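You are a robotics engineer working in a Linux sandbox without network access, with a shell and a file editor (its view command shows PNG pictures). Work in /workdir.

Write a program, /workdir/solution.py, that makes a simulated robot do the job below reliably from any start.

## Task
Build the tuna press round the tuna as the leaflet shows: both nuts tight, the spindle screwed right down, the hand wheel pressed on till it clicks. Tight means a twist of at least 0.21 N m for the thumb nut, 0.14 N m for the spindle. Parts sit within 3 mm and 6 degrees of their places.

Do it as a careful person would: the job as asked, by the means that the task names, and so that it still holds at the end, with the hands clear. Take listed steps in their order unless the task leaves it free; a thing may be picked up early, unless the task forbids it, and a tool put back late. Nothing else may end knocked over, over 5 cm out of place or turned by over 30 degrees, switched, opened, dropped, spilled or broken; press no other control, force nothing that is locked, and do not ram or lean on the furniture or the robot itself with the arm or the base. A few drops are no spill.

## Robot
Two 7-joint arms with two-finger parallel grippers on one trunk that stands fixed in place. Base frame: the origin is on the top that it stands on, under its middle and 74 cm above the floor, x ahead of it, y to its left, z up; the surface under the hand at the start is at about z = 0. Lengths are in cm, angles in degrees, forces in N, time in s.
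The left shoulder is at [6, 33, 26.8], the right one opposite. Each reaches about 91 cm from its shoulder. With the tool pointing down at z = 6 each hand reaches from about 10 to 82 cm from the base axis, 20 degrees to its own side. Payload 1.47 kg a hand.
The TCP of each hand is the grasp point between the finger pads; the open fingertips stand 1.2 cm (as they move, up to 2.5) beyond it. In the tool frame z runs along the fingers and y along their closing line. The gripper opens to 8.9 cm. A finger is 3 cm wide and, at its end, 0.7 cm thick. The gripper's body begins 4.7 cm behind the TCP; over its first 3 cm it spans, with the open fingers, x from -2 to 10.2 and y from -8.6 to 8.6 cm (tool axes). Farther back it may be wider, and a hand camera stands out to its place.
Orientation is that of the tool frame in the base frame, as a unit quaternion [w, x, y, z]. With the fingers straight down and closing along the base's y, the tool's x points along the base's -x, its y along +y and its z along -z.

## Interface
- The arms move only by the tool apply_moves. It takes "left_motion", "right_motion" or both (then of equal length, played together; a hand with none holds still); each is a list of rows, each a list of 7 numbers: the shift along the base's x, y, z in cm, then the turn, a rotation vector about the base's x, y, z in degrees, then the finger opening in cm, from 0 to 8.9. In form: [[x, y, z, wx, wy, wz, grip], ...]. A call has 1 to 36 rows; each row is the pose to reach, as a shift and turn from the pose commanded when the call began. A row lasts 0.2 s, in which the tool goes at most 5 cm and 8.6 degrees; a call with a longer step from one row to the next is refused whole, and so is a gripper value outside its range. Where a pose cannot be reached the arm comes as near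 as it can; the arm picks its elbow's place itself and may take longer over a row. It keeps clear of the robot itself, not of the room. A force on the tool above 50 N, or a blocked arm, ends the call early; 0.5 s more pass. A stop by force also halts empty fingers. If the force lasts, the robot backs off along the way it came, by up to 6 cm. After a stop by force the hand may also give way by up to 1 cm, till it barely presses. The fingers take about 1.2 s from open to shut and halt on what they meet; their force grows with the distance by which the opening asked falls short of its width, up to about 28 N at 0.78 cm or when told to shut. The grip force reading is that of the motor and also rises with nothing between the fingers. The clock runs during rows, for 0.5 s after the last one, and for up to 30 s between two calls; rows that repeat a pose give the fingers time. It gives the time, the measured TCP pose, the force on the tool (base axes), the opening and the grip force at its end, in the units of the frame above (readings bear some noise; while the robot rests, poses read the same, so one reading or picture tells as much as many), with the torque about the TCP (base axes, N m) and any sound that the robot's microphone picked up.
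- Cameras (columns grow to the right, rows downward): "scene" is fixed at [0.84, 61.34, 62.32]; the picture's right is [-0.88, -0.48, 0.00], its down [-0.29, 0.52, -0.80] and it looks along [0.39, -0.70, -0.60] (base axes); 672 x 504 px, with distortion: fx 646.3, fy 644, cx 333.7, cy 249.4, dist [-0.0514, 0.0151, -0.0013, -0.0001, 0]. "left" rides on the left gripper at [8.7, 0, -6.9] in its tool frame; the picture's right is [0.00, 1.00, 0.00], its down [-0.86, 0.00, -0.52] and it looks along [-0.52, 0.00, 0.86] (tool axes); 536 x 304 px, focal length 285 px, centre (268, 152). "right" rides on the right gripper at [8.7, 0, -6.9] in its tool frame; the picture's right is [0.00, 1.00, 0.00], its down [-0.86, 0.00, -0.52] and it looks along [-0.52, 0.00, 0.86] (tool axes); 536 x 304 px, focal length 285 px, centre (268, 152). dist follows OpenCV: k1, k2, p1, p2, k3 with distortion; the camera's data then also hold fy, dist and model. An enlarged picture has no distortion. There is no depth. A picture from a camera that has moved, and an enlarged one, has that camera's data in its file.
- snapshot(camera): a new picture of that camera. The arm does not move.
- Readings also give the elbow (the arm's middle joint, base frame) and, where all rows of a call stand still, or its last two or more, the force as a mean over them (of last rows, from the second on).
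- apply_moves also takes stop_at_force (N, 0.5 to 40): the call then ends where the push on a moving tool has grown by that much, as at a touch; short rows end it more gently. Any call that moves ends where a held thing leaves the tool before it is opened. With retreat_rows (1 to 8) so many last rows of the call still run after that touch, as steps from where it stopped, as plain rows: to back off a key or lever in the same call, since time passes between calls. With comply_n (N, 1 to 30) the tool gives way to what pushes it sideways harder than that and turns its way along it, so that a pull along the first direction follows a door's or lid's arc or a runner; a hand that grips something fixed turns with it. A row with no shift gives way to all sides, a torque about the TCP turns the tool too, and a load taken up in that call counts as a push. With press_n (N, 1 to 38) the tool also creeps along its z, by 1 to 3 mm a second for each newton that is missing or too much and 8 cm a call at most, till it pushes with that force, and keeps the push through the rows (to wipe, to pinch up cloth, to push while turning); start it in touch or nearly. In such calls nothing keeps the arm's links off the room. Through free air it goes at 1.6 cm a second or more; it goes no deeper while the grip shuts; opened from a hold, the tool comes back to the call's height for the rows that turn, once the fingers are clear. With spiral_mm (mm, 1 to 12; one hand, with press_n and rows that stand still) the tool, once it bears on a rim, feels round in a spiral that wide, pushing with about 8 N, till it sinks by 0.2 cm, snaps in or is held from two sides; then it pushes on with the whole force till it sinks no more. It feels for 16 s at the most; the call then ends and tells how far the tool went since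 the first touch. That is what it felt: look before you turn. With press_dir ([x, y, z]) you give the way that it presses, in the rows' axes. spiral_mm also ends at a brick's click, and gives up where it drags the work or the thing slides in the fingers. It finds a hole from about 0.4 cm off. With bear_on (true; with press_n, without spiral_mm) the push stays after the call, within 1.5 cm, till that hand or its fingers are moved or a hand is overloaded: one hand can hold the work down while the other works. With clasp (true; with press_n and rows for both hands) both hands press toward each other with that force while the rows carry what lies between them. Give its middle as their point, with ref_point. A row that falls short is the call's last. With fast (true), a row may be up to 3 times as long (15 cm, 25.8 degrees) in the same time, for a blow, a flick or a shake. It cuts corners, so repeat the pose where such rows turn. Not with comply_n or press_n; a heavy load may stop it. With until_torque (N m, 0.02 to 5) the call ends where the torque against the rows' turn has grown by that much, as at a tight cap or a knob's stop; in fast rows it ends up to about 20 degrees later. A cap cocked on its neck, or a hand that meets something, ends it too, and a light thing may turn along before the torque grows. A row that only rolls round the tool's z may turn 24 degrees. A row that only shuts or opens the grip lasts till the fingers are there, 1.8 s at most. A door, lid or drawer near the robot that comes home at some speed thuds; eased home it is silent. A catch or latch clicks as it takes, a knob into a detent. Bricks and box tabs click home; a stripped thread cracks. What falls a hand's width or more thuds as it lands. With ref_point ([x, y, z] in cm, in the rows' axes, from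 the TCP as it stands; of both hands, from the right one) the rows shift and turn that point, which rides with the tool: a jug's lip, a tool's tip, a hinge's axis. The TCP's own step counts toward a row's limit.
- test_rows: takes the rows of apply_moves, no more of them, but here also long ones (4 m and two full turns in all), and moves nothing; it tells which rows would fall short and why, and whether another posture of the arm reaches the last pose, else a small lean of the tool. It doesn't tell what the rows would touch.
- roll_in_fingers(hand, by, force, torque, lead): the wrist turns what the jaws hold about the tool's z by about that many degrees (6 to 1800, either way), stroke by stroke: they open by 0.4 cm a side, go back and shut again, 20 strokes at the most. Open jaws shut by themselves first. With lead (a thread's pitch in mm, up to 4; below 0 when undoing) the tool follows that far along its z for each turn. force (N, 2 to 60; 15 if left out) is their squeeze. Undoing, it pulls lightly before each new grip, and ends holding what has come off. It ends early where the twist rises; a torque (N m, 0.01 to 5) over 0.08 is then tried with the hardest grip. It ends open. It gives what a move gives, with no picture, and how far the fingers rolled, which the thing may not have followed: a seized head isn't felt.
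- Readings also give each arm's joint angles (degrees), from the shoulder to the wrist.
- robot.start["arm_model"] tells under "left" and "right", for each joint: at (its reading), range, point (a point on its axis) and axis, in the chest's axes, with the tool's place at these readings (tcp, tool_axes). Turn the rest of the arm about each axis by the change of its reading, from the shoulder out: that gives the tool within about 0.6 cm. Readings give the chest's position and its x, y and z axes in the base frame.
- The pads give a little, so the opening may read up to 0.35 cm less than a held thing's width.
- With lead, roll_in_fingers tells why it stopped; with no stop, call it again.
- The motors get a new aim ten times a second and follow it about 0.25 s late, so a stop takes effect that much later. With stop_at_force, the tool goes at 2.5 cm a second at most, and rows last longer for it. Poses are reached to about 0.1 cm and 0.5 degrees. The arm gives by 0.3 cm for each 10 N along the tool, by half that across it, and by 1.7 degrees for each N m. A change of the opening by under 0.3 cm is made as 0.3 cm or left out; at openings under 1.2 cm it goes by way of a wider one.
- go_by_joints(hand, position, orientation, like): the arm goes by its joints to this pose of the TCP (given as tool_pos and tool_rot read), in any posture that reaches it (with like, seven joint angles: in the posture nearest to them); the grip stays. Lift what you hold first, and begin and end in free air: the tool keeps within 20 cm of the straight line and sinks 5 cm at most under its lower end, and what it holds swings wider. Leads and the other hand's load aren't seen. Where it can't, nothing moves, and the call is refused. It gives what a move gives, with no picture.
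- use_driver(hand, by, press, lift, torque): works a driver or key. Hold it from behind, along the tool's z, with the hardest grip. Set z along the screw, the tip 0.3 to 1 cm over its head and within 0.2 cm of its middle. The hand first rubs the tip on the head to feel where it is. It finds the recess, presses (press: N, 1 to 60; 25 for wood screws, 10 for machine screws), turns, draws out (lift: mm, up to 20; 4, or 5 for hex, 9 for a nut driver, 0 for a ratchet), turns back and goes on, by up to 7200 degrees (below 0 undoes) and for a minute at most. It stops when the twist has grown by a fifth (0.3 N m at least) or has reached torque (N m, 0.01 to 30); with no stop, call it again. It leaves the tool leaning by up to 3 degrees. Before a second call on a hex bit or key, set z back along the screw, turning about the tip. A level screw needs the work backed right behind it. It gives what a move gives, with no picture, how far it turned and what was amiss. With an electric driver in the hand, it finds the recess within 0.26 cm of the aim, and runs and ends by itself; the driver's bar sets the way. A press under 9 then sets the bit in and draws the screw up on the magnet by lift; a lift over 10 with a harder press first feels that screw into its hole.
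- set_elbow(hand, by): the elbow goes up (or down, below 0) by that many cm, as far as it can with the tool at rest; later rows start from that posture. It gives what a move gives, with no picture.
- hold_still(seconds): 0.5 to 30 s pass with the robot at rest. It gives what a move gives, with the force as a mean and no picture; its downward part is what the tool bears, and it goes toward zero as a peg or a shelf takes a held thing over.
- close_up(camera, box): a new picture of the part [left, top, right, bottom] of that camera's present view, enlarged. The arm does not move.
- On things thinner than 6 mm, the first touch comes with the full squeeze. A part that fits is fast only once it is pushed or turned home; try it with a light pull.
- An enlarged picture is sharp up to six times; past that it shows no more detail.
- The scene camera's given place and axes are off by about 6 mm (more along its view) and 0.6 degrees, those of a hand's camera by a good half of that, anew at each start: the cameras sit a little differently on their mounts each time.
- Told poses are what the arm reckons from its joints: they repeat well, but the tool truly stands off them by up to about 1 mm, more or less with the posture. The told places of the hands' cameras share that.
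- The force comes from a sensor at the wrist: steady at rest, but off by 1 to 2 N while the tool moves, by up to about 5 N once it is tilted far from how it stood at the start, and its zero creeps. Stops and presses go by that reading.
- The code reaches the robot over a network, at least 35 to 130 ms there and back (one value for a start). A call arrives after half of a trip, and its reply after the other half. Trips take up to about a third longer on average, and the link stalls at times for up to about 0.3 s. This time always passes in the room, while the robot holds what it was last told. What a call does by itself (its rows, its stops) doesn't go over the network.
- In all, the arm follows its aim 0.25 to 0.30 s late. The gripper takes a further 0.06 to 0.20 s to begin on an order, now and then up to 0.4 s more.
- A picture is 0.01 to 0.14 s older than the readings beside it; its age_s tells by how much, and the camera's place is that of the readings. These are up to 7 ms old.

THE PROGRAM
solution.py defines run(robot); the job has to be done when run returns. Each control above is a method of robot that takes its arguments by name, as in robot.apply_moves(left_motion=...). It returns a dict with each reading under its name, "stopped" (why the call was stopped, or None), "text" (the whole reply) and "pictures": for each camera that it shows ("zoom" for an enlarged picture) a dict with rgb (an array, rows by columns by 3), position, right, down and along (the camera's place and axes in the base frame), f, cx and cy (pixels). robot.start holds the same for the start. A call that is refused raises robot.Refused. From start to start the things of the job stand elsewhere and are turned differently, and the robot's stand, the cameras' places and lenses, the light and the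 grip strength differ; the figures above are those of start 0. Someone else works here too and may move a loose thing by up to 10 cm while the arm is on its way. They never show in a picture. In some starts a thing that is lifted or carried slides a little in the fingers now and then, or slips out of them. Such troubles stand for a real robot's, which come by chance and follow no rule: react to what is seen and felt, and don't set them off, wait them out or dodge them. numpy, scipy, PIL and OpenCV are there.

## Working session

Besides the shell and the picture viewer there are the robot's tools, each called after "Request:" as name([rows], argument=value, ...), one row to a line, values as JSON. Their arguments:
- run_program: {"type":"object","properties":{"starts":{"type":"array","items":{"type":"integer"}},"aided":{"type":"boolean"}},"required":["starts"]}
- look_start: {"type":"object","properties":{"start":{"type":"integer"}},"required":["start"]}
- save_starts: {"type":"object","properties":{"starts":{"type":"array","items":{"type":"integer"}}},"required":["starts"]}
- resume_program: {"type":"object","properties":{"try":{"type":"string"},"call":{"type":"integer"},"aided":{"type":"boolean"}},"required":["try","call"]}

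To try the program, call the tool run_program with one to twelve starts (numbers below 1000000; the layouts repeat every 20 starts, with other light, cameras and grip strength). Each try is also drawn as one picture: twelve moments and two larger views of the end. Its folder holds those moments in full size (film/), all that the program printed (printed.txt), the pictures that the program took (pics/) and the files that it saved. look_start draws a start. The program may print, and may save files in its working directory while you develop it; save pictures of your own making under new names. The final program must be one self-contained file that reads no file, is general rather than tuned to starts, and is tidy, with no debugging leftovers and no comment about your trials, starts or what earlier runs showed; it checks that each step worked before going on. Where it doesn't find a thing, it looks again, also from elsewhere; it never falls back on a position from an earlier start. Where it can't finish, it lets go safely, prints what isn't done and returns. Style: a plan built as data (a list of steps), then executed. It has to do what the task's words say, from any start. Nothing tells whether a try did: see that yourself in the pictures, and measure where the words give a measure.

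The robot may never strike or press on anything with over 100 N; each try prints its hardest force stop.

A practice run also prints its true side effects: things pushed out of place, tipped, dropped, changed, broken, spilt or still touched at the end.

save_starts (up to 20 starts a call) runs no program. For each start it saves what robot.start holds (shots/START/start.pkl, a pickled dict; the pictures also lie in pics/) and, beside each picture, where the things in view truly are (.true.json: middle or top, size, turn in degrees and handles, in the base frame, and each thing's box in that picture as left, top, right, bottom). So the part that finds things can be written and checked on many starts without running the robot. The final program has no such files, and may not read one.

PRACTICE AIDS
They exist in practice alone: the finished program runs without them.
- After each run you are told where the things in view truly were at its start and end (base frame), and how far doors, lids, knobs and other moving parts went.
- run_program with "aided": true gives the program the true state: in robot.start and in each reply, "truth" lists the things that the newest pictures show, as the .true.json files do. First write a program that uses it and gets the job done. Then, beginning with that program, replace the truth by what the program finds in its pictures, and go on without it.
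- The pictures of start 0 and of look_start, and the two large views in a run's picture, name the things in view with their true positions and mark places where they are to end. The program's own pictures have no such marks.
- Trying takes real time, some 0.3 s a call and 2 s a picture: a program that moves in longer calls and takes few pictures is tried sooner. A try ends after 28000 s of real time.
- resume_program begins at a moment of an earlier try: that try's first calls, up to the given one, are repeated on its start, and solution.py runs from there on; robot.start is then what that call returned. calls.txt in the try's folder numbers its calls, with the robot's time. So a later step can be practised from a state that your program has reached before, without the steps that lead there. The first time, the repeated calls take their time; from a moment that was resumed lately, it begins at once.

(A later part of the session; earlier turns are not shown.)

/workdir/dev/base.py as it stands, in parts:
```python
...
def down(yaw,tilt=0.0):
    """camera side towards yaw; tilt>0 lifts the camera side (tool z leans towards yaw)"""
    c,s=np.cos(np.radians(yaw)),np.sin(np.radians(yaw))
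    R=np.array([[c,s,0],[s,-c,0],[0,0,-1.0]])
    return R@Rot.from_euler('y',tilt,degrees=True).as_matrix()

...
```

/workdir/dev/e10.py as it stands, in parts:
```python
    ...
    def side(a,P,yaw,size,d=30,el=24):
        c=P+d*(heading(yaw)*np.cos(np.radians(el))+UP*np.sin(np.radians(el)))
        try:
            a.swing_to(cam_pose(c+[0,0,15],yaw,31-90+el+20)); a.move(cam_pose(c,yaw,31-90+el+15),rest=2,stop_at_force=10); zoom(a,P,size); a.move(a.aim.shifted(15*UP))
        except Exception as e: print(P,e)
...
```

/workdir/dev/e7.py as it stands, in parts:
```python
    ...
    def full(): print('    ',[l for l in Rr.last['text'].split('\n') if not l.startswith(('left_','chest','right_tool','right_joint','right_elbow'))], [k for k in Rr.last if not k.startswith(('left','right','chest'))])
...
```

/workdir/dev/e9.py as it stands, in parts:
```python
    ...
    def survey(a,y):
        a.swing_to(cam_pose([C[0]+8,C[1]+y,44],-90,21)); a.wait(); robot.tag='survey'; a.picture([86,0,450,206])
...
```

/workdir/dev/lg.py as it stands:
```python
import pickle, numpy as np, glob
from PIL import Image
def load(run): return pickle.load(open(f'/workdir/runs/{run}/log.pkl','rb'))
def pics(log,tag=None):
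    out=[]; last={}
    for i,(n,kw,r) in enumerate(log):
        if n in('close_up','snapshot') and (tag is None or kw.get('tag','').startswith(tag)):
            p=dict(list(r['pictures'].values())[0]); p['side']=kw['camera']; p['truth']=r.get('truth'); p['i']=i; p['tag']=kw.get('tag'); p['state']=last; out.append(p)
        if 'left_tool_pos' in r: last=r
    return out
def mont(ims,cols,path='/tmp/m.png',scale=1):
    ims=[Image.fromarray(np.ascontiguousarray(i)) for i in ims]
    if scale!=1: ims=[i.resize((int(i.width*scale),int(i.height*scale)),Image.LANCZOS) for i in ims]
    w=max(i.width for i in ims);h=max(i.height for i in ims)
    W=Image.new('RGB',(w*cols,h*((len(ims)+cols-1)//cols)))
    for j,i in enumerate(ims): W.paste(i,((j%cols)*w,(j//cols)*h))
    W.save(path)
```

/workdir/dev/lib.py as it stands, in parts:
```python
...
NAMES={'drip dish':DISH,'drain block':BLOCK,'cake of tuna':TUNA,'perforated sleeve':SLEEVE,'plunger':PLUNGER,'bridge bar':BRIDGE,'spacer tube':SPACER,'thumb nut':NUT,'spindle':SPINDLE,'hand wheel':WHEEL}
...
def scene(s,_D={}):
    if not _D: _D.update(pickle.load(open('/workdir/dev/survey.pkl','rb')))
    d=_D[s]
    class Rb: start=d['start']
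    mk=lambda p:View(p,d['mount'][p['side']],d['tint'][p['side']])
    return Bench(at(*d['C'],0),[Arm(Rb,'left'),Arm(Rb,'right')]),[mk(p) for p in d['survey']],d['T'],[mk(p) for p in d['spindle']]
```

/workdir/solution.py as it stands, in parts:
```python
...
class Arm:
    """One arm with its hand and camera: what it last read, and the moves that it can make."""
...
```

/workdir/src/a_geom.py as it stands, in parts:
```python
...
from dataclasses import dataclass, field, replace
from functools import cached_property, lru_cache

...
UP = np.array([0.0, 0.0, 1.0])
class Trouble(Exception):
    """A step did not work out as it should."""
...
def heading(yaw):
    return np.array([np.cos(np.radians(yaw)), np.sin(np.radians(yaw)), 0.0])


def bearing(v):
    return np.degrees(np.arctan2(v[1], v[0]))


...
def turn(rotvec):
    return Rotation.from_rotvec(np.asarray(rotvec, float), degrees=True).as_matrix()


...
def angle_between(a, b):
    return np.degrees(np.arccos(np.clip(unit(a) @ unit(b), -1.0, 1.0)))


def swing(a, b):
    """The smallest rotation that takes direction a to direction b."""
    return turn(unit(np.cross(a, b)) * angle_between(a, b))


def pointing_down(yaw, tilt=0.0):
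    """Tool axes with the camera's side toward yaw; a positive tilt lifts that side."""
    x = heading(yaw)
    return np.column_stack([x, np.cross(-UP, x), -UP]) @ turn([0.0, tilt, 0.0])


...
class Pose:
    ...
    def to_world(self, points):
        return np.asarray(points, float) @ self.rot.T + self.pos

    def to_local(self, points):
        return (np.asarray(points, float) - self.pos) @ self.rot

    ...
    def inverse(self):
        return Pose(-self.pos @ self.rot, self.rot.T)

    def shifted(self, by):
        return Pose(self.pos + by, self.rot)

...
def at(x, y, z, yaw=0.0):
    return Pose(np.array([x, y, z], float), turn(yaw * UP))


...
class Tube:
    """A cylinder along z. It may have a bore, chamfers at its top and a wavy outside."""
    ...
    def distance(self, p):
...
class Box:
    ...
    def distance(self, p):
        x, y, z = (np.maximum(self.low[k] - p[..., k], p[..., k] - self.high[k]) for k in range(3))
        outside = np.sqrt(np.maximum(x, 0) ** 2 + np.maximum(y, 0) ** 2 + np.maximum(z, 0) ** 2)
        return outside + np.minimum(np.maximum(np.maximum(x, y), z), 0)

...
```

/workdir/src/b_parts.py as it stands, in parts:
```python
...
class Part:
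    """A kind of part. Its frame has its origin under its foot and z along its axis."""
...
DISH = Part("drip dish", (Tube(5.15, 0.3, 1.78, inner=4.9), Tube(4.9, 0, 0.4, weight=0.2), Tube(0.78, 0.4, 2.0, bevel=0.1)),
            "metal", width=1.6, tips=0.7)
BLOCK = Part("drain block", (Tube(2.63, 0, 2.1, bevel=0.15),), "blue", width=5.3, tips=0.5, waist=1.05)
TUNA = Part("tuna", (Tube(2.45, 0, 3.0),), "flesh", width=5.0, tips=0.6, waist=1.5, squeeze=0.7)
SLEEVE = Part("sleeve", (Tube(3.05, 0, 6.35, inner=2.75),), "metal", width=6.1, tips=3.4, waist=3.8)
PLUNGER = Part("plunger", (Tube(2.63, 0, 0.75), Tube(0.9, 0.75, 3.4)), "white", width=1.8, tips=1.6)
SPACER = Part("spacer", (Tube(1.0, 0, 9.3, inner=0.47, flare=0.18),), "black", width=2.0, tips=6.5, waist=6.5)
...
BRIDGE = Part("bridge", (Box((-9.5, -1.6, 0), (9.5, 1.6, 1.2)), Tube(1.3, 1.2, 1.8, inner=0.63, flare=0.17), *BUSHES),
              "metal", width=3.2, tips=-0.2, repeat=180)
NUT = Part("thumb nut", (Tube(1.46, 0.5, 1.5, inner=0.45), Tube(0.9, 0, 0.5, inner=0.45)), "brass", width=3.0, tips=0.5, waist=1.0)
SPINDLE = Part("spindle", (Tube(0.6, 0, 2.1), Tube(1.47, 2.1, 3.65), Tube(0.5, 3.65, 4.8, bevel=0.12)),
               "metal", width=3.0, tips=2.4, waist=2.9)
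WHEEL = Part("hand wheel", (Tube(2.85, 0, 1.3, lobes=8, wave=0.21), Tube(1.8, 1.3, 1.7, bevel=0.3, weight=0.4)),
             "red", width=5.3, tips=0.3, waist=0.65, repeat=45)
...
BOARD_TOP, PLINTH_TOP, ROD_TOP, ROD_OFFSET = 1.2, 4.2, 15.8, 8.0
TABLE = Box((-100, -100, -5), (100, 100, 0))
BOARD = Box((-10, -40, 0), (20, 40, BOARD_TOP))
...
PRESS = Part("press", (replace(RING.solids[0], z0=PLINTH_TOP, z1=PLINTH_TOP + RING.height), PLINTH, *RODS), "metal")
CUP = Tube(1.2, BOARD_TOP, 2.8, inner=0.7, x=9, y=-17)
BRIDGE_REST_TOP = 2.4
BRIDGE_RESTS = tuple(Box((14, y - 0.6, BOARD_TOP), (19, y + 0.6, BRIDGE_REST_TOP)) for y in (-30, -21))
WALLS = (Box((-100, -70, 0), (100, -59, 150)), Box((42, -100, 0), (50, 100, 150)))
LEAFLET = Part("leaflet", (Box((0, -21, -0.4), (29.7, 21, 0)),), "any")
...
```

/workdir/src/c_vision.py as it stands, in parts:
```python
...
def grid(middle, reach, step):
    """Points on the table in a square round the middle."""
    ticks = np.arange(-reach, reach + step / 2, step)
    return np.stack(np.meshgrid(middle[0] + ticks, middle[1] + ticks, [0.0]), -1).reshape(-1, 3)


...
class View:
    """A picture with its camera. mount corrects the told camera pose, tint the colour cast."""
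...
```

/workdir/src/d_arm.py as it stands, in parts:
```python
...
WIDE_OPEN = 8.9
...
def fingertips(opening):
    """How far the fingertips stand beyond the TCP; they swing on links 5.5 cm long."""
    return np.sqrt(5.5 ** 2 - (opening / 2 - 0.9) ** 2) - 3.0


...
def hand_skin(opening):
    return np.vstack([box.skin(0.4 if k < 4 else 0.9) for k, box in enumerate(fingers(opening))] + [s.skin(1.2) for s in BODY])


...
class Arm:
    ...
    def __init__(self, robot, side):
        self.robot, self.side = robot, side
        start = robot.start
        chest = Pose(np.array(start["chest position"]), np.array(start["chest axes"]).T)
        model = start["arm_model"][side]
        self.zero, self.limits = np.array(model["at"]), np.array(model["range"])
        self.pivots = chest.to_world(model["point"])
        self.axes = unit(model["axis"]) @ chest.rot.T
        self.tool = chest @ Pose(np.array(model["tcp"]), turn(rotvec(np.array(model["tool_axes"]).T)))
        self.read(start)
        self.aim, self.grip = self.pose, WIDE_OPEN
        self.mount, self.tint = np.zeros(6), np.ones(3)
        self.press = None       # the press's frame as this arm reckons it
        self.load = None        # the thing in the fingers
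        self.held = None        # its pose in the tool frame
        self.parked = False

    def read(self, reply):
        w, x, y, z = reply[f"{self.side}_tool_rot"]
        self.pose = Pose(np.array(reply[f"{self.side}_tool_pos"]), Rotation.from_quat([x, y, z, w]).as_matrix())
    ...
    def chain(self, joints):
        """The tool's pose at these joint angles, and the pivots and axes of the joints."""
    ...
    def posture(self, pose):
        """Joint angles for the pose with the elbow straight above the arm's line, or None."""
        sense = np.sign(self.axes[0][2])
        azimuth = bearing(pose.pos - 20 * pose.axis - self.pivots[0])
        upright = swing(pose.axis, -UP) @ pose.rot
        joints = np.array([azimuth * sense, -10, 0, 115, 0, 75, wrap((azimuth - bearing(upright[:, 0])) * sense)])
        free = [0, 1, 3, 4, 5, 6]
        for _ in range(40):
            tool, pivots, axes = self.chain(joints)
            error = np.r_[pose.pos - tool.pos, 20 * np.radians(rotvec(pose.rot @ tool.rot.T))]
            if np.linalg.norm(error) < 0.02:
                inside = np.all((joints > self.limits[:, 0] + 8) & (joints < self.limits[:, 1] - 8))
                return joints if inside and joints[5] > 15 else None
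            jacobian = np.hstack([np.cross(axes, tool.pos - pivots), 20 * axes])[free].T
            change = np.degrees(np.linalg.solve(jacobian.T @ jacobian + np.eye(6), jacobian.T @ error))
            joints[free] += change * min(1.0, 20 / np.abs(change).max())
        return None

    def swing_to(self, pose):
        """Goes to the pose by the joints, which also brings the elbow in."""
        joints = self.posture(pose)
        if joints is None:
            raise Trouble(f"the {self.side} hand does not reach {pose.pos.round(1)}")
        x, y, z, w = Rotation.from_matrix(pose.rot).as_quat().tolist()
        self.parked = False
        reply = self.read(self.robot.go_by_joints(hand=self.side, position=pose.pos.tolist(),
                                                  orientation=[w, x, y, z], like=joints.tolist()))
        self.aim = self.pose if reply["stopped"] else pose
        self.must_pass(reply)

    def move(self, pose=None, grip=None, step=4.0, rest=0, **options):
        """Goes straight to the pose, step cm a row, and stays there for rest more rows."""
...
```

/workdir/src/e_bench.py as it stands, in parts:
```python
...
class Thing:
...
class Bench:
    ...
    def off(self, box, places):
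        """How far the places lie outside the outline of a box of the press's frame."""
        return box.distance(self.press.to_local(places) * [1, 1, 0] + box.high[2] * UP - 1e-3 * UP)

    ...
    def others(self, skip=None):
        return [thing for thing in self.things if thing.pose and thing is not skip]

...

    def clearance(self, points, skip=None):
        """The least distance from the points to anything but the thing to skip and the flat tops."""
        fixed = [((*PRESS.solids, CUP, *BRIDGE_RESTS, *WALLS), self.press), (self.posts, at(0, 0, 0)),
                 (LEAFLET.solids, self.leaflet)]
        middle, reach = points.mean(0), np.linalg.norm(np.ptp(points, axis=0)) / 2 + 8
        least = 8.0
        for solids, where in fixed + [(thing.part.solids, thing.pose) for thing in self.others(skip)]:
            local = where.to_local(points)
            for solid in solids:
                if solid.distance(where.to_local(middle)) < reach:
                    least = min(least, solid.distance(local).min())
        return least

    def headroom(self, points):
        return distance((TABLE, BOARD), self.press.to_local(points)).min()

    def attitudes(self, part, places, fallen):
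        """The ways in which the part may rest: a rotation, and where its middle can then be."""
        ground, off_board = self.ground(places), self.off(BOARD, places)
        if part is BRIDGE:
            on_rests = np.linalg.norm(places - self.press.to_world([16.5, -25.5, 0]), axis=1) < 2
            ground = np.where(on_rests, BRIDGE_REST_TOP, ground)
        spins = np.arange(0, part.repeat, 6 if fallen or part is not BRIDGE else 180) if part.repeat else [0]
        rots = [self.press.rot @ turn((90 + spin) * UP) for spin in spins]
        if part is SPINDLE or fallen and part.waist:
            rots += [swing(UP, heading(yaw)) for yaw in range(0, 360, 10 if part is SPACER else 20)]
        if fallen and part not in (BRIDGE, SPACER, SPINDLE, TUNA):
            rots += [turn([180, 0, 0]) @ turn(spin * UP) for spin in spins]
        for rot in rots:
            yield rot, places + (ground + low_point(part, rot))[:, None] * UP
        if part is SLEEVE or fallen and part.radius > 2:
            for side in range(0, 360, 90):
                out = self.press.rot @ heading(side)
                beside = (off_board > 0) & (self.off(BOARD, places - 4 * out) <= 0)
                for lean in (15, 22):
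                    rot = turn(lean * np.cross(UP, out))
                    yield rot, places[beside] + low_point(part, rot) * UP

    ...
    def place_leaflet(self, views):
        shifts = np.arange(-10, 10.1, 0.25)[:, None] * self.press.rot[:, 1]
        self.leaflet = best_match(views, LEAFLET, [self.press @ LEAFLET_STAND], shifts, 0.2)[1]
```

```bash
cd /workdir
cd dev && cat t4.py | tail -25; cat > t14.py <<'EOF'
from lib import *
import time
for s in range(20):
    b,vs,T,_=scene(s)
    class Rb: start=pickle.load(open('survey.pkl','rb'))[s]['start']
    R=Arm(Rb,'right'); L=Arm(Rb,'left'); o=[]
    for t in T:
        if t['name'] in NAMES:
            c=np.array(t['centre']); rr=np.hypot(*(c-R.pivots[0])[:2]); rl=np.hypot(*(c-L.pivots[0])[:2])
            if min(rr,rl)<25:
                a=R if rr<rl else L; az=bearing(c-a.pivots[0])
                o.append(f"{t['name']} {c[:2]} r={min(rr,rl):.0f} "+''.join('y' if a.posture(Pose(c*[1,1,0]+z*UP,pointing_down(az))) is not None else 'n' for z in (4,10,18,26)))
    print(s,b.press.pos[:2],o)
print(R.limits)
EOF
OMP_NUM_THREADS=1 python3 t14.py
```

```text
                H=np.array([[n[1,2]+n[1,0]-2*n[1,1],(n[2,2]+n[0,0]-n[0,2]-n[2,0])/4],[0,n[2,1]+n[0,1]-2*n[1,1]]]); H[1,0]=H[0,1]
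                d=np.array([b-r,a-r])-np.clip(np.linalg.solve(H,g),-1,1)
                obs.append((k,U[0][i,j],vs[k].project(P[i,j]+np.r_[d*s,0])))
        K=np.array([o[0] for o in obs]); A=np.array([o[1] for o in obs]); B=np.array([o[2] for o in obs])
        def res(m):
            for v in vs: v.correct(m)
            return np.concatenate([(vs[0].on_plane(A[K==k],4.2)-vs[k].on_plane(B[K==k],4.2))[:,:2].ravel() for k in range(1,len(vs))])
        r=least_squares(res,m,loss='soft_l1',f_scale=.02); m=r.x
    return m,np.median(abs(r.fun)),len(obs)
def axis_err(m,m0):
    cam=Pose(CAMERA_IN_TOOL,np.array([[0,1,0],[-.856,0,-.517],[-.517,0,.856]]).T); out=[]
    for d in(2,8,15):
        a=cam@Pose(m0[:3],turn(m0[3:])); b=cam@Pose(m[:3],turn(m[3:])); ray=b.rot@a.to_local([0,0,d]); out+=list((b.pos+ray*(d-b.pos[2])/ray[2])[:2]*10)
    return np.array(out)
if __name__=='__main__':
  M={}
  for s in range(20):
    l=load(f'012_start{s}' if s<10 else f'013_start{s}'); C=[t['centre'] for t in l[0][2]['truth'] if 'plinth' in t['name']][0][:2]
    for side in('left','right'):
        ps=[p for p in pics(l,'calib') if p['side']==side]
        m,e,n=texcal(ps,C); M[s,side]=m
        if s>=10:
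            m2=texcal([ps[i] for i in (0,1,2,4,6)],C)[0]
            print(s,side[0],m,round(e*10,2),n,axis_err(m2,m))
  pickle.dump(M,open('mounts.pkl','wb'))
0 [31. -8.] ['plunger [ 26.8 -23.9] r=23 nnyy', 'thumb nut [ 29.4 -32.8] r=23 nyyy']
1 [31. -8.] ['plunger [ 27.5 -26.9] r=22 nnyy', 'thumb nut [ 26.3 -34.9] r=20 nnyy', 'thumb nut [ 25.9 -41. ] r=21 nnyy']
2 [31. -3.] ['thumb nut [ 22.6 -22.1] r=20 nnyy']
3 [26. -3.] ['plunger [ 27.2 -39.5] r=22 nnyy', 'thumb nut [ 23.9 -29.8] r=18 nnyy', 'thumb nut [ 18.7 -32.3] r=13 nnny']
4 [26.  2.] ['drain block [29. 34.] r=23 nnyy', 'plunger [ 27.7 -22. ] r=24 nyyy', 'thumb nut [ 17.3 -17.8] r=19 nnyy', 'thumb nut [ 23.4 -28.1] r=18 nnyy']
5 [26.  2.] ['drain block [29.3 31.2] r=23 nyyy', 'plunger [ 20.4 -27.6] r=15 nnyy', 'thumb nut [ 19.3 -20.8] r=18 nnyy', 'thumb nut [ 30.5 -30.7] r=25 nyyy']
6 [26. -3.] ['plunger [ 17.4 -20.9] r=17 nnyy', 'thumb nut [ 23.6 -28. ] r=18 nnyy', 'thumb nut [ 24.4 -37.8] r=19 nnyy']
7 [31. -8.] ['thumb nut [ 24.8 -39.4] r=20 nnyy']
8 [31. -8.] ['plunger [ 22.2 -34.2] r=16 nnyy']
9 [31. -8.] ['plunger [ 30.1 -32.4] r=24 nyyy', 'thumb nut [ 23.7 -37.9] r=18 nnyy', 'thumb nut [ 24.4 -45.4] r=22 nnyy']
10 [31. -3.] ['plunger [ 23.4 -20.2] r=22 nnyy', 'thumb nut [ 25.7 -31.1] r=20 nnyy']
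11 [31. -3.] ['plunger [ 25.6 -19.1] r=24 nyyy', 'thumb nut [ 29.8 -26. ] r=25 nyyy', 'thumb nut [ 24.9 -38.9] r=20 nnyy']
12 [26.  2.] ['plunger [ 18.4 -33.1] r=12 nnny', 'thumb nut [ 26.4 -28.9] r=21 nnyy', 'thumb nut [ 29.7 -34. ] r=24 nyyy']
13 [26.  2.] ['drain block [30.4 33. ] r=24 nyyy', 'plunger [ 20.1 -15.4] r=23 nnyy', 'thumb nut [ 24.  -23.8] r=20 nnyy', 'thumb nut [ 25.4 -29. ] r=20 nnyy']
14 [26.  2.] ['drain block [29. 34.] r=23 nnyy', 'plunger [ 19.4 -24.8] r=16 nnyy', 'thumb nut [ 29.3 -26.1] r=24 nyyy', 'thumb nut [ 28.9 -40.9] r=24 nyyy']
15 [26.  2.] ['plunger [ 18.2 -30. ] r=13 nnny', 'thumb nut [ 27. -24.] r=23 nnyy', 'thumb nut [ 29.4 -31. ] r=23 nyyy']
16 [31. -3.] ['thumb nut [ 26.3 -26.8] r=21 nnyy']
17 [ 31. -13.] ['plunger [ 24.5 -46.9] r=23 nnyy']
18 [31. -8.] ['plunger [ 23.2 -28.2] r=18 nnyy']
19 [26. -3.] ['drain block [29. 29.] r=23 nyyy', 'plunger [ 17.6 -24.1] r=15 nnny', 'thumb nut [ 23.7 -32.9] r=18 nnyy', 'thumb nut [ 25.7 -40.7] r=21 nnyy']
[[-175.  175.]
 [-116.  118.]
 [-175.  175.]
 [  -3.  181.]
 [-175.  175.]
 [ -95.  178.]
 [-175.  175.]]
```

```bash
cd /workdir/dev && cat > t15.py <<'EOF'
from lib import *
class Rb: start=pickle.load(open('survey.pkl','rb'))[0]['start']
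R=Arm(Rb,'right'); L=Arm(Rb,'left'); print(R.pivots.round(1),R.axes.round(2),R.zero)
for a in (R,L): a.limits=a.limits+[-40,40]
for r in (14,16,18,20,22,24,30):
    for z in (4.2,12,20):
        j=R.posture(Pose(R.pivots[0]*[1,1,0]+[r,0,z],pointing_down(0))); print(r,z,None if j is None else j.round(),end=' | ')
    print()
for r in (70,74,78,80,82):
    for z in (4.2,12,20):
        j=L.posture(Pose(L.pivots[0]*[1,1,0]+r*heading(-75)+z*UP,pointing_down(0))); print(r,z,None if j is None else j.round(),end=' | ')
    print()
j=R.posture(Pose(R.pivots[0]*[1,1,0]+[24,0,4.2],pointing_down(0))); print(R.chain(j)[1].round(1))
EOF
OMP_NUM_THREADS=1 python3 t15.py
```

```text
[[  6.  -33.   26.8]
 [  6.  -33.   26.8]
 [  1.8 -21.9  53.6]
 [  6.4 -23.7  55.1]
 [ 37.4 -40.   52.3]
 [ 37.4 -40.   52.3]
 [ 43.9 -44.   42.6]] [[ 0.    0.    1.  ]
 [ 0.93  0.36  0.  ]
 [-0.14  0.38  0.91]
 [ 0.42  0.86 -0.29]
 [ 0.82 -0.5  -0.29]
 [ 0.52  0.85  0.  ]
 [-0.    0.   -1.  ]] [-69.04 -23.88  45.24 124.86  17.48  73.23 148.41]
14 4.2 [ -0. -77.   0. 196.   0.  61.  -0.] | 14 12 [ -0. -84.   0. 184.   0.  80.  -0.] | 14 20 [ -0. -80.   0. 170.   0.  90.  -0.] | 
16 4.2 [ -0. -56.   0. 191.   0.  45.  -0.] | 16 12 [ -0. -73.   0. 182.   0.  71.  -0.] | 16 20 [ -0. -73.   0. 169.   0.  84.  -0.] | 
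18 4.2 [ -0. -43.   0. 187.   0.  37.  -0.] | 18 12 [ -0. -63.   0. 179.   0.  64.  -0.] | 18 20 [ -0. -66.   0. 167.   0.  79.  -0.] | 
20 4.2 [ -0. -34.   0. 183.   0.  32.  -0.] | 20 12 [ -0. -55.   0. 176.   0.  58.  -0.] | 20 20 [ -0. -60.   0. 165.   0.  75.  -0.] | 
22 4.2 [ -0. -27.   0. 179.   0.  29.  -0.] | 22 12 [ -0. -47.   0. 173.   0.  54.  -0.] | 22 20 [ -0. -54.   0. 162.   0.  71.  -0.] | 
24 4.2 [ -0. -22.   0. 175.   0.  27.  -0.] | 24 12 [ -0. -40.   0. 170.   0.  50.  -0.] | 24 20 [ -0. -48.   0. 160.   0.  68.  -0.] | 
30 4.2 [ -0.  -9.   0. 163.   0.  25.  -0.] | 30 12 [ -0. -24.   0. 160.   0.  44.  -0.] | 30 20 [ -0. -33.   0. 151.   0.  61.  -0.] | 
70 4.2 [75. 61.  0. 55. -0. 65. 75.] | 70 12 [75. 57.  0. 49. -0. 74. 75.] | 70 20 None | 
74 4.2 None | 74 12 None | 74 20 None | 
78 4.2 None | 78 12 None | 78 20 None | 
80 4.2 None | 80 12 None | 80 20 None | 
82 4.2 None | 82 12 None | 82 20 None | 
[[  6.  -33.   26.8]
 [  6.  -33.   26.8]
 [ -4.8 -33.   54. ]
 [  0.  -33.   55.9]
 [ 22.4 -33.   28.9]
 [ 22.4 -33.   28.9]
 [ 30.  -33.   19.2]]
```

```bash
cd /workdir && python3 - <<'EOF'
p='src/d_arm.py'; s=open(p).read()
s=s.replace("(joints > self.limits[:, 0] + 8) & (joints < self.limits[:, 1] - 8)","(joints > self.limits[:, 0] + 5) & (joints < self.limits[:, 1] - 5)")
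s=s.replace("return joints if inside and joints[5] > 15 else None","return joints if inside and min(joints[3], 2 * joints[5]) > 24 else None")
s=s.replace('''        reply = self.read(self.robot.go_by_joints(hand=self.side, position=pose.pos.tolist(),
                                                  orientation=[w, x, y, z], like=joints.tolist()))
''','''        try:
            reply = self.read(self.robot.go_by_joints(hand=self.side, position=pose.pos.tolist(),
                                                      orientation=[w, x, y, z], like=joints.tolist()))
        except self.robot.Refused as refusal:
            raise Trouble(f"the {self.side} arm cannot go there: {refusal}") from None
''')
s=s.replace('''    def swing_to(self, pose):''','''    def forearm(self, joints):
        """Points on the middle line of the forearm."""
        pivots = self.chain(joints)[1]
        return np.linspace(pivots[3], pivots[5], 8)

    def shape(self):
        """Points on the hand and on what it holds, in the tool frame."""
        hand = hand_skin(round(self.opening, 1))
        return np.vstack([hand, self.held.to_world(self.load.part.skin)]) if self.load else hand

    def swing_to(self, pose):''')
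s=s.replace('''        self.parked = False

    def read''','''        self.parked = False
        self.yaws = (-135, 45) if side == "left" else (135, -45)    # these fit between the rods

    def read''')
open(p,'w').write(s)
p='src/b_parts.py'; s=open(p).read()
s=s.replace('"blue", width=5.3, tips=0.5','"blue", width=5.3, tips=0.7').replace('"white", width=1.8, tips=1.6)','"white", width=1.8, tips=1.8, waist=2.3)')
s=s.replace('CUP = Tube(1.2, BOARD_TOP, 2.8, inner=0.7, x=9, y=-17)','CUP = Tube(1.2, BOARD_TOP, 2.8, inner=0.7, x=9, y=-17)\nHOLDER = Part("spindle holder", (CUP,), "any")')
open(p,'w').write(s)
p='src/e_bench.py'; s=open(p).read()
a=s.index('    def clearance('); b=s.index('    def attitudes')
s=s[:a]+'''    def clearance(self, points, skip=None):
        """For each point, the distance (up to 8) to anything but the flat tops and the thing to skip."""
        fixed = [((*PRESS.solids, CUP, *BRIDGE_RESTS, *WALLS), self.press), (self.posts, at(0, 0, 0)),
                 (LEAFLET.solids, self.leaflet)]
        middle = (points.min(0) + points.max(0)) / 2
        reach = np.linalg.norm(points.max(0) - middle) + 8
        least = np.full(len(points), 8.0)
        for solids, where in fixed + [(thing.part.solids, thing.pose) for thing in self.others(skip)]:
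            near = [solid for solid in solids if solid.distance(where.to_local(middle)) < reach]
            if near:
                least = np.minimum(least, distance(near, where.to_local(points)))
        return least

    def headroom(self, points):
        return distance((TABLE, BOARD), self.press.to_local(points)).min()

    def free_spots(self, thing):
        """A few roomy places on the board, not far from the thing."""
        places = grid(self.press.pos, 36, 2.0) + BOARD_TOP * UP
        inside = [self.off(BOARD, places + 5 * heading(side)) <= 0 for side in range(0, 360, 90)]
        places = places[np.all(inside, axis=0)]
        merit = self.clearance(places + UP, thing) - 0.08 * np.linalg.norm(places - thing.middle, axis=1)
        for _ in range(3):
            spot = places[np.argmax(merit)]
            merit[np.linalg.norm(places - spot, axis=1) < 8] = -np.inf
            yield spot

'''+s[b:]
open(p,'w').write(s)
EOF
cat > src/f_grips.py <<'EOF'


# ---------------------------------------------------------------------------- choosing a grip

TOPPLED = 35.0      # a thing that leans by more than this has to be stood up first
FOREARM = 6.5       # radius


@dataclass(frozen=True)
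class Grip:
    arm: Arm
    hold: Pose          # the tool in the frame of the part
    turned: np.ndarray  # about how the tool is turned where it lets go
    spot: np.ndarray    # where it sets the part down


def wide(part):
    return min(WIDE_OPEN, part.width + 2.4)


def loose(part):
    return part.width + 1.0


def hold_from_above(part, spin, tilt):
    rot = pointing_down(spin, tilt)
    contact = (part.tips + 0.6 + np.sin(np.radians(abs(tilt)))) * UP
    return Pose(contact - (fingertips(part.width) - 0.6) * rot[:, 2], rot)


def hold_from_the_side(thing, ground, yaw, tilt):
    """A slanted hold with the low corner of the pads straight under the part's waist."""
    rot, waist = pointing_down(yaw, tilt), thing.pose.to_world(thing.part.waist * UP)
    corner = waist - min(1.3, waist[2] - ground - 0.25) * UP
    return thing.pose.inverse() @ Pose(corner - rot @ [-1.5 * np.sign(tilt), 0, fingertips(thing.part.width)], rot)


def setting_down(part, held, turned, spot):
    """The tool's pose, turned about so, that rests the held part squarely on the spot."""
    axis = turned @ held.axis
    upright = axis[2] > 0.7
    turned = swing(axis, UP if upright else axis * [1, 1, 0]) @ turned
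    return Pose(spot + (part.waist if upright else part.radius) * UP - turned @ held.to_world(part.waist * UP), turned)


class Planner:
    """Chooses an arm and a hold with which a thing can be both taken and set down."""

    def __init__(self, bench, arms):
        self.bench, self.arms = bench, arms
        self.failed = []    # grips to avoid from now on

    def room(self, pose, opening, skip, back):
        """How clear the hand stays on its way along back to the pose."""
        hand = pose.to_world(hand_skin(opening))
        if self.bench.headroom(hand) < 0.1:
            return -1.0
        return min(self.bench.clearance(hand + far * back, skip).min() for far in (0, 3, 7))

    def ease(self, arm, pose):
        """How easily the arm reaches the pose and leaves it upward; -10 if it does not."""
        joints = arm.posture(pose)
        if joints is None or arm.posture(pose.shifted(12 * UP)) is None:
            return -10.0
        if self.bench.clearance(arm.forearm(joints)).min() < FOREARM + 1:
            return -10.0
        return -0.01 * abs(joints[3] - 135) - 0.001 * abs(joints[6])

    def choose(self, thing, options):
        """options: (penalty, hold, ways to set it down), the best kinds first."""
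        part, best, merit = thing.part, None, -3.0
        for penalty, hold, puts in options:
            if 3.0 - penalty < merit + 0.7:
                break
            take = thing.pose @ hold
            room = self.room(take, wide(part), thing, -take.axis)
            for arm in self.arms if room > 0.25 else ():
                worth = min(room, 1.5) - penalty + self.ease(arm, take)
                worth -= sum(grip.arm is arm and angle_between(grip.hold.rot[:, 0], hold.rot[:, 0]) < 40 for grip in self.failed)
                for cost, turned, spot in puts(arm) if worth + 1.5 > merit else ():
                    if worth + 1.5 - cost > merit:
                        put = setting_down(part, hold.inverse(), turned, spot)
                        space = self.room(put, loose(part), thing, UP)
                        total = worth - cost + min(3 * space, 1.5) + self.ease(arm, put) / 4
                        if space > 0.1 and total > merit and self.ease(arm, put) > -10:
                            best, merit = Grip(arm, hold, turned, spot), total
        if best is None:
            raise Trouble(f"neither hand gets at the {part.name}")
        return best

    def for_building_in(self, thing, seat):
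        part = thing.part
        spins = np.arange(0, 360, 15) if not part.repeat else np.arange(22.5, 360, 45) if part is WHEEL else (0, 180)

        def puts(arm, tilt):
            yaws = (90, -90) if part is BRIDGE else (*arm.yaws, *np.add(arm.yaws, 90))
            return [(0.4 * (k > 1), arm.press.rot @ pointing_down(yaw, tilt), arm.press.to_world(seat)) for k, yaw in enumerate(yaws)]

        return self.choose(thing, [(abs(tilt) / 12, hold_from_above(part, spin, tilt), partial(puts, tilt=tilt))
                                   for tilt in (0, 12, -12, 24, -24) for spin in spins])

    def for_standing_up(self, thing):
        """A quarter turn toward upright or, where there is no room for that, a move to a better place."""
        part, pose, bench = thing.part, thing.pose, self.bench
        free = list(bench.free_spots(thing))
        stands = [bench.press.to_world([CUP.x, CUP.y, CUP.z0 if part is SPINDLE else CUP.z1])] if part in (SPINDLE, NUT) else free

        def puts(arm, tilt):
            if not tilt:
                return [(0.0, bench.press.rot @ pointing_down(yaw), spot) for spot in free for yaw in (90, -90)]
            return [(0.0, pointing_down(yaw, tilt - 90 * np.sign(tilt)), spot) for spot in stands for yaw in range(0, 360, 30)]

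        options, ground = [], bench.ground(thing.middle)
        for penalty, tilt in ((0.0, 50), (0.3, 58), (0.6, 42), (0.9, -35), (1.2, -42), (3.0, 0)):
            toward_foot = bearing(-pose.axis * (np.sign(tilt) or 1))
            for yaw in range(0, 360, 30) if pose.lean > 150 else (toward_foot,) if tilt else (toward_foot, toward_foot + 180):
                options.append((penalty, hold_from_the_side(thing, ground, yaw, tilt), partial(puts, tilt=tilt)))
        return self.choose(thing, options)
EOF
sed -i 's/from functools import cached_property, lru_cache/from functools import cached_property, lru_cache, partial/' src/a_geom.py
cd dev && cat > t16.py <<'EOF'
from lib import *
import time,sys
B=pickle.load(open('bear.pkl','rb'))
ORDER=[(DISH,0,4.2),(BLOCK,0,4.6),(TUNA,0,6.7),(SLEEVE,0,4.6),(PLUNGER,0,9.7),(SPACER,8,4.2),(SPACER,-8,4.2),(BRIDGE,0,13.5),(NUT,8,14.7),(NUT,-8,14.7),(SPINDLE,0,13.2),(WHEEL,0,16.75)]
def true_things(b,T,s):
    for t in T:
        if t['name'] in NAMES:
            part=NAMES[t['name']]; c=np.array(t['centre'])
            rot=turn((90 if part is BRIDGE else 0)*UP) if t['tilt']<5 else swing(UP,heading(B[s])) if t['tilt']==90 else turn([180,0,0]) if t['tilt']>170 else turn([0,t['tilt'],0])
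            b.things.append(Thing(part,Pose(c-rot@part.middle,rot)))
def desc(pl,th,g):
    take=th.pose@g.hold; put=setting_down(th.part,g.hold.inverse(),g.turned,g.spot)
    tl=lambda p:np.degrees(np.arcsin(p.rot[2,0]))
    r1=pl.room(take,wide(th.part),th,-take.axis); r2=pl.room(put,loose(th.part),th,UP)
    return f"{th.part.name.split()[-1][:5]}:{g.arm.side[0].upper()}"+(f"t{tl(take):.0f}" if abs(tl(take))>1 else '')+(f"[{r1:.1f}]" if r1<1 else '')+(f">{r2:.1f}" if r2<.5 else '')
if __name__=='__main__':
  for s in range(int(sys.argv[1]),20,2):
    b,vs,T,_=scene(s); b.place_leaflet(vs); true_things(b,T,s)
    class Rb: start=pickle.load(open('survey.pkl','rb'))[s]['start']
    arms=[Arm(Rb,'left'),Arm(Rb,'right')]
    for a in arms: a.press=b.press
    pl=Planner(b,arms); o=[]; t0=time.time()
    for part,y,z in ORDER:
        th=[t for t in b.things if t.part is part and t.seat is None][0]
        try:
            while th.pose.lean>TOPPLED:
                g=pl.for_standing_up(th); o.append('*'+desc(pl,th,g)); th.pose=setting_down(part,g.hold.inverse(),g.turned,g.spot)@g.hold.inverse()
                if len(o)>18: break
            g=pl.for_building_in(th,[0,y,z]); o.append(desc(pl,th,g))
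        except Trouble as e: o.append('FAIL '+part.name)
        th.seat=at(0,y,z,90); th.pose=b.press@th.seat
    print(s,' '.join(o),f'{time.time()-t0:.0f}s',flush=True)
EOF
export OMP_NUM_THREADS=1; (python3 t16.py 0 > /tmp/a.txt 2>&1 &  python3 t16.py 1 > /tmp/b.txt 2>&1; wait); cat /tmp/a.txt /tmp/b.txt
```

```text
0 dish:L block:L>0.5 tuna:L sleev:L plung:L space:R space:R bridg:R nut:L nut:R *spind:Rt-35[0.5] spind:R wheel:R 2s
2 dish:L block:R>0.5 tuna:L sleev:Lt-18 plung:R space:R space:R bridg:R nut:L nut:R FAIL spindle wheel:R 1s
4 dish:R block:R>0.5 tuna:L sleev:L plung:L space:R space:R bridg:R nut:L nut:L *spind:L *spind:L *spind:L *spind:L *spind:L *spind:L *spind:L *spind:L *spind:L FAIL spindle wheel:R 2s
6 dish:R block:L>0.5 tuna:L sleev:Lt-17 plung:L space:R space:R bridg:R nut:L nut:Lt12 FAIL spindle wheel:L 1s
8 dish:L block:L>0.5 tuna:L sleev:L plung:L space:R space:R bridg:R nut:R nut:R spind:R wheel:R 1s
10 dish:L block:R>0.5 tuna:L sleev:L plung:L space:R space:R bridg:R nut:R nut:L FAIL spindle wheel:R 2s
12 dish:R block:L>0.5 tuna:L sleev:L plung:Lt-12[0.6] space:R space:R bridg:R nut:L nut:Rt12 FAIL spindle wheel:R 2s
14 dish:R block:R>0.5 tuna:L sleev:L plung:L space:R space:R bridg:R nut:L *nut:Rt50 *nut:Rt50[1.0]>0.5 nut:L *spind:Rt50 spind:R wheel:R 2s
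16 dish:L block:L>0.5 tuna:L[1.0] sleev:L plung:R space:R space:R bridg:R nut:L nut:Rt12 *spind:Rt50 spind:L wheel:R 1s
18 dish:L block:L>0.5 tuna:L sleev:L plung:L space:R space:R bridg:R nut:R nut:Rt12 *spind:Rt-35[0.5] spind:R wheel:R 1s
1 dish:L block:L>0.5 tuna:L sleev:Lt-23 plung:L space:R space:R bridg:R nut:L nut:Lt12 spind:R wheel:R 2s
3 dish:R block:R>0.5 tuna:L sleev:Lt-22 plung:Lt12 space:R space:R bridg:R nut:L nut:Lt-12[1.0] *spind:Lt42[0.8] spind:R wheel:R 3s
5 dish:R block:R>0.5 tuna:L sleev:L plung:L space:R space:R bridg:R nut:L nut:L spind:R wheel:L 2s
7 dish:L block:R>0.5 tuna:L[1.0] sleev:L plung:R space:R space:R bridg:R nut:Rt12 nut:Lt12 *spind:Rt-35 spind:R wheel:R 2s
9 dish:L block:L>0.5 tuna:L sleev:L plung:L space:R space:R bridg:R nut:Lt12 nut:Rt24 FAIL spindle wheel:R[1.0] 3s
11 dish:L block:L>0.5 tuna:L sleev:L plung:L space:R space:R bridg:R nut:L nut:Lt12 FAIL spindle wheel:R 1s
13 dish:R block:R>0.5 tuna:L[1.0] sleev:L plung:L space:R space:R bridg:R nut:L nut:L FAIL spindle wheel:L 1s
15 dish:R block:Lt-12>0.2 tuna:L sleev:L plung:Lt-12[0.8] space:R space:R bridg:R nut:L nut:L FAIL spindle wheel:L 3s
17 dish:L block:L>0.5 tuna:L sleev:L plung:Rt-12 space:R space:R bridg:R nut:R nut:R FAIL spindle wheel:R 2s
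19 dish:L block:R>0.5 tuna:L sleev:L plung:L[0.9] space:R space:R bridg:R nut:L nut:Lt12 *spind:Rt50 spind:R wheel:L 3s
```

```bash
cd /workdir/dev && cat > t17.py <<'EOF'
from t16 import *
for s in (2,4,6,9,10,11,12,13,15,17):
    b,vs,T,_=scene(s); b.place_leaflet(vs); true_things(b,T,s)
    class Rb: start=pickle.load(open('survey.pkl','rb'))[s]['start']
    arms=[Arm(Rb,'left'),Arm(Rb,'right')]; pl=Planner(b,arms)
    for part,y,z in ORDER[:-2]:
        th=[t for t in b.things if t.part is part and t.seat is None][0]; th.seat=at(0,y,z,90); th.pose=b.press@th.seat
    th=[t for t in b.things if t.part is SPINDLE][0]; o=[]
    for tilt in (58,50,42,35,-35,-42,0):
        yaw=bearing(-th.pose.axis*(np.sign(tilt) or 1)); take=th.pose@hold_from_the_side(th,1.2,yaw,tilt)
        o.append(f"{tilt}:"+'/'.join(f'{pl.room(take,w,th,-take.axis):.1f}' for w in (5.4,4.0))+''.join(a.side[0] if pl.ease(a,take)>-10 else '-' for a in arms))
    print(s,b.press.to_local(th.middle)[:2],B[s],' '.join(o))
EOF
OMP_NUM_THREADS=1 python3 t17.py
```

```text
2 [  7.5 -14.2] 344 58:-0.2/-0.2-r 50:-0.2/-0.2-r 42:-0.2/-0.2-r 35:-0.1/-0.2-r -35:-0.1/-0.2-r -42:-0.2/-0.2-r 0:-0.2/-0.2lr
4 [  0.4 -17.3] 64 58:-0.6/-0.6l- 50:-0.6/-0.6l- 42:-0.6/-0.5l- 35:-0.6/-0.6l- -35:-0.6/-0.6lr -42:-1.4/-1.4lr 0:1.4/1.4l-
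6 [ 10.6 -20.2] 202 58:-7.9/-7.9-- 50:-7.0/-7.0-- 42:-3.9/-3.9l- 35:-0.7/-0.7l- -35:-0.7/-0.7l- -42:-3.8/-3.8l- 0:-0.2/-0.2lr
9 [  9.6 -14.3] 138 58:-1.3/-1.3lr 50:-0.7/-0.7-r 42:-0.6/-0.6-r 35:-0.6/-0.6-r -35:-0.4/-0.4-r -42:-1.4/-1.4-r 0:-0.2/-0.2lr
10 [ 13.4 -17.4] 112 58:-0.6/-0.6lr 50:-0.2/-0.2-r 42:-0.2/-0.1-r 35:-0.2/-0.0-r -35:-0.2/-0.0-r -42:-0.2/-0.1-r 0:-0.2/-0.2lr
11 [  3.6 -16. ] 270 58:-0.0/0.6-r 50:-0.1/0.6-r 42:-0.0/0.6-r 35:0.0/0.6-r -35:0.0/0.6-r -42:-0.0/0.6-r 0:0.0/0.2lr
12 [  7.4 -20.6] 8 58:-0.2/-0.2-- 50:-0.2/-0.2l- 42:-0.2/-0.2l- 35:-0.2/-0.1l- -35:-0.2/-0.1lr -42:-0.2/-0.2lr 0:-0.2/-0.2lr
13 [  4.8 -15. ] 134 58:-0.7/-0.8lr 50:-0.6/-0.6lr 42:-0.6/-0.6-r 35:-0.6/-0.5-r -35:-0.6/-0.5-r -42:-1.4/-1.4-r 0:-0.2/-0.2lr
15 [  6.1 -19.3] 134 58:-0.6/-0.6lr 50:-0.6/-0.6lr 42:-0.6/-0.6-r 35:-0.4/-0.4-r -35:-0.4/-0.4-r -42:-1.4/-1.4-r 0:-0.2/-0.2lr
17 [  9.5 -13.8] 4 58:-1.5/-1.5-- 50:-0.2/-0.2-- 42:-0.2/-0.2-- 35:-0.2/-0.2-- -35:-0.2/-0.2-r -42:-0.2/-0.2-r 0:-0.2/-0.2l-
```

```bash
cd /workdir && cat > src/f_grips.py <<'EOF'


# ---------------------------------------------------------------------------- choosing a grip

TOPPLED = 35.0      # a thing that leans by more than this has to be stood up first
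FOREARM = 6.5       # radius


@dataclass(frozen=True)
class Hold:
    tool: Pose          # in the frame of the part
    width: float
    margin: float       # by how much the fingers are wider as they come
    tilt: float = 0.0
    penalty: float = 0.0


@dataclass(frozen=True)
class Grip:
    arm: Arm
    hold: Hold
    turned: np.ndarray  # about how the tool is turned where it lets go
    spot: np.ndarray    # where it sets the part down


def holds_from_above(part):
    spins = (0, 180) if part is BRIDGE else np.arange(22.5, 360, 45 if part is WHEEL else 15)
    for tilt, spin in product((0, 12, -12, 24, -24), spins):
        rot = pointing_down(spin, tilt)
        contact = (part.tips + 0.6 + np.sin(np.radians(abs(tilt)))) * UP
        yield Hold(Pose(contact - (fingertips(part.width) - 0.6) * rot[:, 2], rot), part.width, 2.4, tilt, abs(tilt) / 12)


def slanted_holds(thing, ground):
    """Holds for a quarter turn: the low corner of the pads is straight under the part's waist."""
    part, pose = thing.part, thing.pose
    waist = pose.to_world(part.waist * UP)
    corner = waist - min(1.3, waist[2] - ground - 0.25) * UP
    for k, tilt in enumerate((50, 58, 42, -35, -42)):
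        for yaw in range(0, 360, 30) if pose.lean > 150 else [bearing(-tilt * pose.axis)]:
            rot = pointing_down(yaw, tilt)
            tool = Pose(corner - rot @ [-1.5 * np.sign(tilt), 0, fingertips(part.width)], rot)
            yield Hold(pose.inverse() @ tool, part.width, 1.6, tilt, 0.3 * k)


def level_holds(thing):
    """Holds for moving a lying part as it is: across it at several places, or by its ends."""
    part, pose = thing.part, thing.pose
    places = [(part.height / 2, part.height, 90, 0.3)] if part.height < 7 else []
    for z in np.arange(0.25, part.height + 0.8, 1.05):
        widest = max((s for s in part.solids if s.z0 - 1.8 < z < s.z1 + 1.8), key=lambda s: s.outer)
        if min(widest.z1, z + 1.5) - max(widest.z0, z - 1.5) > 0.65:
            places.append((z, 2 * widest.outer, 0, 0.15 * abs(z - part.height / 2)))
    for (z, width, across, penalty), back in product(sorted(places, key=lambda place: place[3]), (0, 180)):
        tool = Pose(pose.to_world(z * UP) + (fingertips(width) - 0.7) * UP, pointing_down(bearing(pose.axis) + across + back))
        yield Hold(pose.inverse() @ tool, width, 1.6, 0.0, penalty)


def setting_down(part, held, turned, spot):
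    """The tool's pose, turned about so, that rests the held part squarely on the spot."""
    axis = turned @ held.axis
    upright = axis[2] > 0.7
    turned = swing(axis, UP if upright else axis * [1, 1, 0]) @ turned
    return Pose(spot + (part.waist if upright else part.radius) * UP - turned @ held.to_world(part.waist * UP), turned)


class Planner:
    """Chooses an arm and a hold with which a thing can be both taken and set down."""

    def __init__(self, bench, arms):
        self.bench, self.arms = bench, arms
        self.failed = []    # grips to avoid from now on

    def room(self, pose, opening, skip, back):
        """How clear the hand stays on its way along back to the pose."""
        hand = pose.to_world(hand_skin(round(min(opening, WIDE_OPEN), 1)))
        if self.bench.headroom(hand) < 0.1:
            return -1.0
        return min(self.bench.clearance(hand + far * back, skip).min() for far in (0, 3, 7))

    def strain(self, arm, pose):
        """How hard it is for the arm to reach the pose and to leave it upward."""
        joints = arm.posture(pose)
        if joints is None or arm.posture(pose.shifted(12 * UP)) is None:
            return np.inf
        if self.bench.clearance(arm.forearm(joints)).min() < FOREARM + 1:
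            return np.inf
        return 0.01 * abs(joints[3] - 135) + 0.001 * abs(joints[6])

    def choose(self, thing, holds, puts, skip):
        """The best grip, or None. puts(arm, hold) lists the ways to set down: cost, turn and spot."""
        best, least = None, np.inf
        for hold in holds:
            if hold.penalty + 0.6 > least:
                break
            take = thing.pose @ hold.tool
            room = self.room(take, hold.width + hold.margin, skip, -take.axis)
            for arm in self.arms if room > 0.25 else ():
                cost = hold.penalty + max(1.5 - room, 0) + self.strain(arm, take)
                cost += sum(grip.arm is arm and angle_between(grip.hold.tool.rot[:, 0], hold.tool.rot[:, 0]) < 40 for grip in self.failed)
                for extra, turned, spot in puts(arm, hold):
                    if cost + extra + 0.05 < least:
                        put = setting_down(thing.part, hold.tool.inverse(), turned, spot)
                        room_there = self.room(put, hold.width + 1.0, skip, UP)
                        total = cost + extra + max(1.5 - 3 * room_there, 0) + self.strain(arm, put) / 4
                        if room_there > 0.1 and total < least:
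                            best, least = Grip(arm, hold, turned, spot), total
        return best

    def for_building_in(self, thing, seat):
        def puts(arm, hold):
            yaws = (90, -90) if thing.part is BRIDGE else (*arm.yaws, *np.add(arm.yaws, 90))
            return [(0.4 * (k > 1), arm.press.rot @ pointing_down(yaw, hold.tilt), arm.press.to_world(seat)) for k, yaw in enumerate(yaws)]

        return self.choose(thing, holds_from_above(thing.part), puts, thing)

    def for_turning(self, thing, skip):
        """A quarter turn toward upright. The holder serves the small parts as a stand."""
        holder = self.bench.press.to_world([CUP.x, CUP.y, CUP.z0 if thing.part is SPINDLE else CUP.z1])
        spots = [holder] if thing.part in (SPINDLE, NUT) else self.bench.free_spots(skip)

        def puts(arm, hold):
            return [(0.0, pointing_down(yaw, hold.tilt - 90 * np.sign(hold.tilt)), spot) for spot in spots for yaw in range(0, 360, 30)]

        return self.choose(thing, slanted_holds(thing, self.bench.ground(thing.middle)), puts, skip)

    def for_freeing(self, thing):
        """Takes a lying thing to where there is room to turn it."""
        for spot, by in product(self.bench.free_spots(thing), (0, 45, -45, 90, -90, 135, -135, 180)):
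            rot = turn(by * UP) @ thing.pose.rot
            there = Thing(thing.part, Pose(spot + thing.part.radius * UP - thing.part.waist * rot[:, 2], rot))
            if self.for_turning(there, thing):
                grip = self.choose(thing, level_holds(thing), lambda arm, hold: [(0.0, rot @ hold.tool.rot, spot)], thing)
                if grip:
                    return grip
        return None
EOF
python3 - <<'EOF'
p='src/a_geom.py'; s=open(p).read()
s=s.replace('from functools import cached_property, lru_cache, partial','from functools import cached_property, lru_cache\nfrom itertools import product')
open(p,'w').write(s)
p='src/e_bench.py'; s=open(p).read()
s=s.replace('''        for _ in range(3):
            spot = places[np.argmax(merit)]
            merit[np.linalg.norm(places - spot, axis=1) < 8] = -np.inf
            yield spot
''','''        spots = []
        for _ in range(3):
            spots.append(places[np.argmax(merit)])
            merit[np.linalg.norm(places - spots[-1], axis=1) < 8] = -np.inf
        return spots
''')
open(p,'w').write(s)
p='dev/t16.py'; s=open(p).read()
s=s.replace("th.pose@g.hold;","th.pose@g.hold.tool;").replace("g.hold.inverse()","g.hold.tool.inverse()").replace("wide(th.part)","g.hold.width+g.hold.margin").replace("loose(th.part)","g.hold.width+1")
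s=s.replace("g=pl.for_standing_up(th); o.append('*'+desc(pl,th,g));","g=pl.for_turning(th,th) or pl.for_freeing(th); o.append('*'+desc(pl,th,g)+(f'w{g.hold.width:.1f}@{b.press.to_local(g.spot)[:2].round()}' if not g.hold.tilt else ''));")
s=s.replace("except Trouble as e","except AttributeError as e")
s=s.replace("print(s,' '.join(o),","print(s,' '.join(x for x in o if x[0] in '*F' or 't' in x.split(':')[1] or '[' in x),")
open(p,'w').write(s)
EOF
cd dev; export OMP_NUM_THREADS=1; (python3 t16.py 0 > /tmp/a.txt 2>&1 &  python3 t16.py 1 > /tmp/b.txt 2>&1; wait); cat /tmp/a.txt /tmp/b.txt
```

```text
0 *spind:Rt50[0.3] 1s
2 sleev:Lt-14 FAIL spindle 8s
4 *spind:Lw2.9@[  0. -20.] *spind:Lt50 2s
6 sleev:Lt-16 nut:Lt12 *spind:L[0.7]w1.0@[  6. -26.] *spind:Rt58 3s
8  2s
10 *spind:R[0.7]w2.9@[  6. -26.] *spind:Lt50 3s
12 plung:Lt-12[0.7] nut:Rt12 *spind:Lw1.2@[  6. -26.] *spind:Rt-35 4s
14 *nut:Rt50 *nut:Rt50[0.7]>0.5 *spind:Rt50 2s
16 nut:Rt12 *spind:Rt50 1s
18 nut:Rt12 *spind:Rt-35[0.6] 2s
1 sleev:Lt-23 nut:Lt12 3s
3 sleev:Lt-20 plung:Lt12 nut:Lt-12[0.9] *spind:Lt42[1.0] 4s
5  2s
7 sleev:Lt16 nut:Rt12 nut:Lt12 *spind:Rt-35 3s
9 nut:Lt12 nut:Rt24 *spind:L[0.7]w2.9@[  0. -20.] *spind:Lt50[0.4] wheel:R[1.0] 4s
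11 nut:Lt12 *spind:Rt50[0.3] 2s
13 *spind:L[0.7]w2.9@[  0. -20.] *spind:Lt50 2s
15 block:Lt-12>0.2 plung:Lt-12[0.8] *spind:Lw4.8@[  0. -20.] *spind:Lt50 4s
17 plung:Rt-12 *spind:Lw4.8@[  0. -20.] *spind:Rt-35 3s
19 plung:L[0.9] nut:Lt12 *spind:Rt50 4s
```

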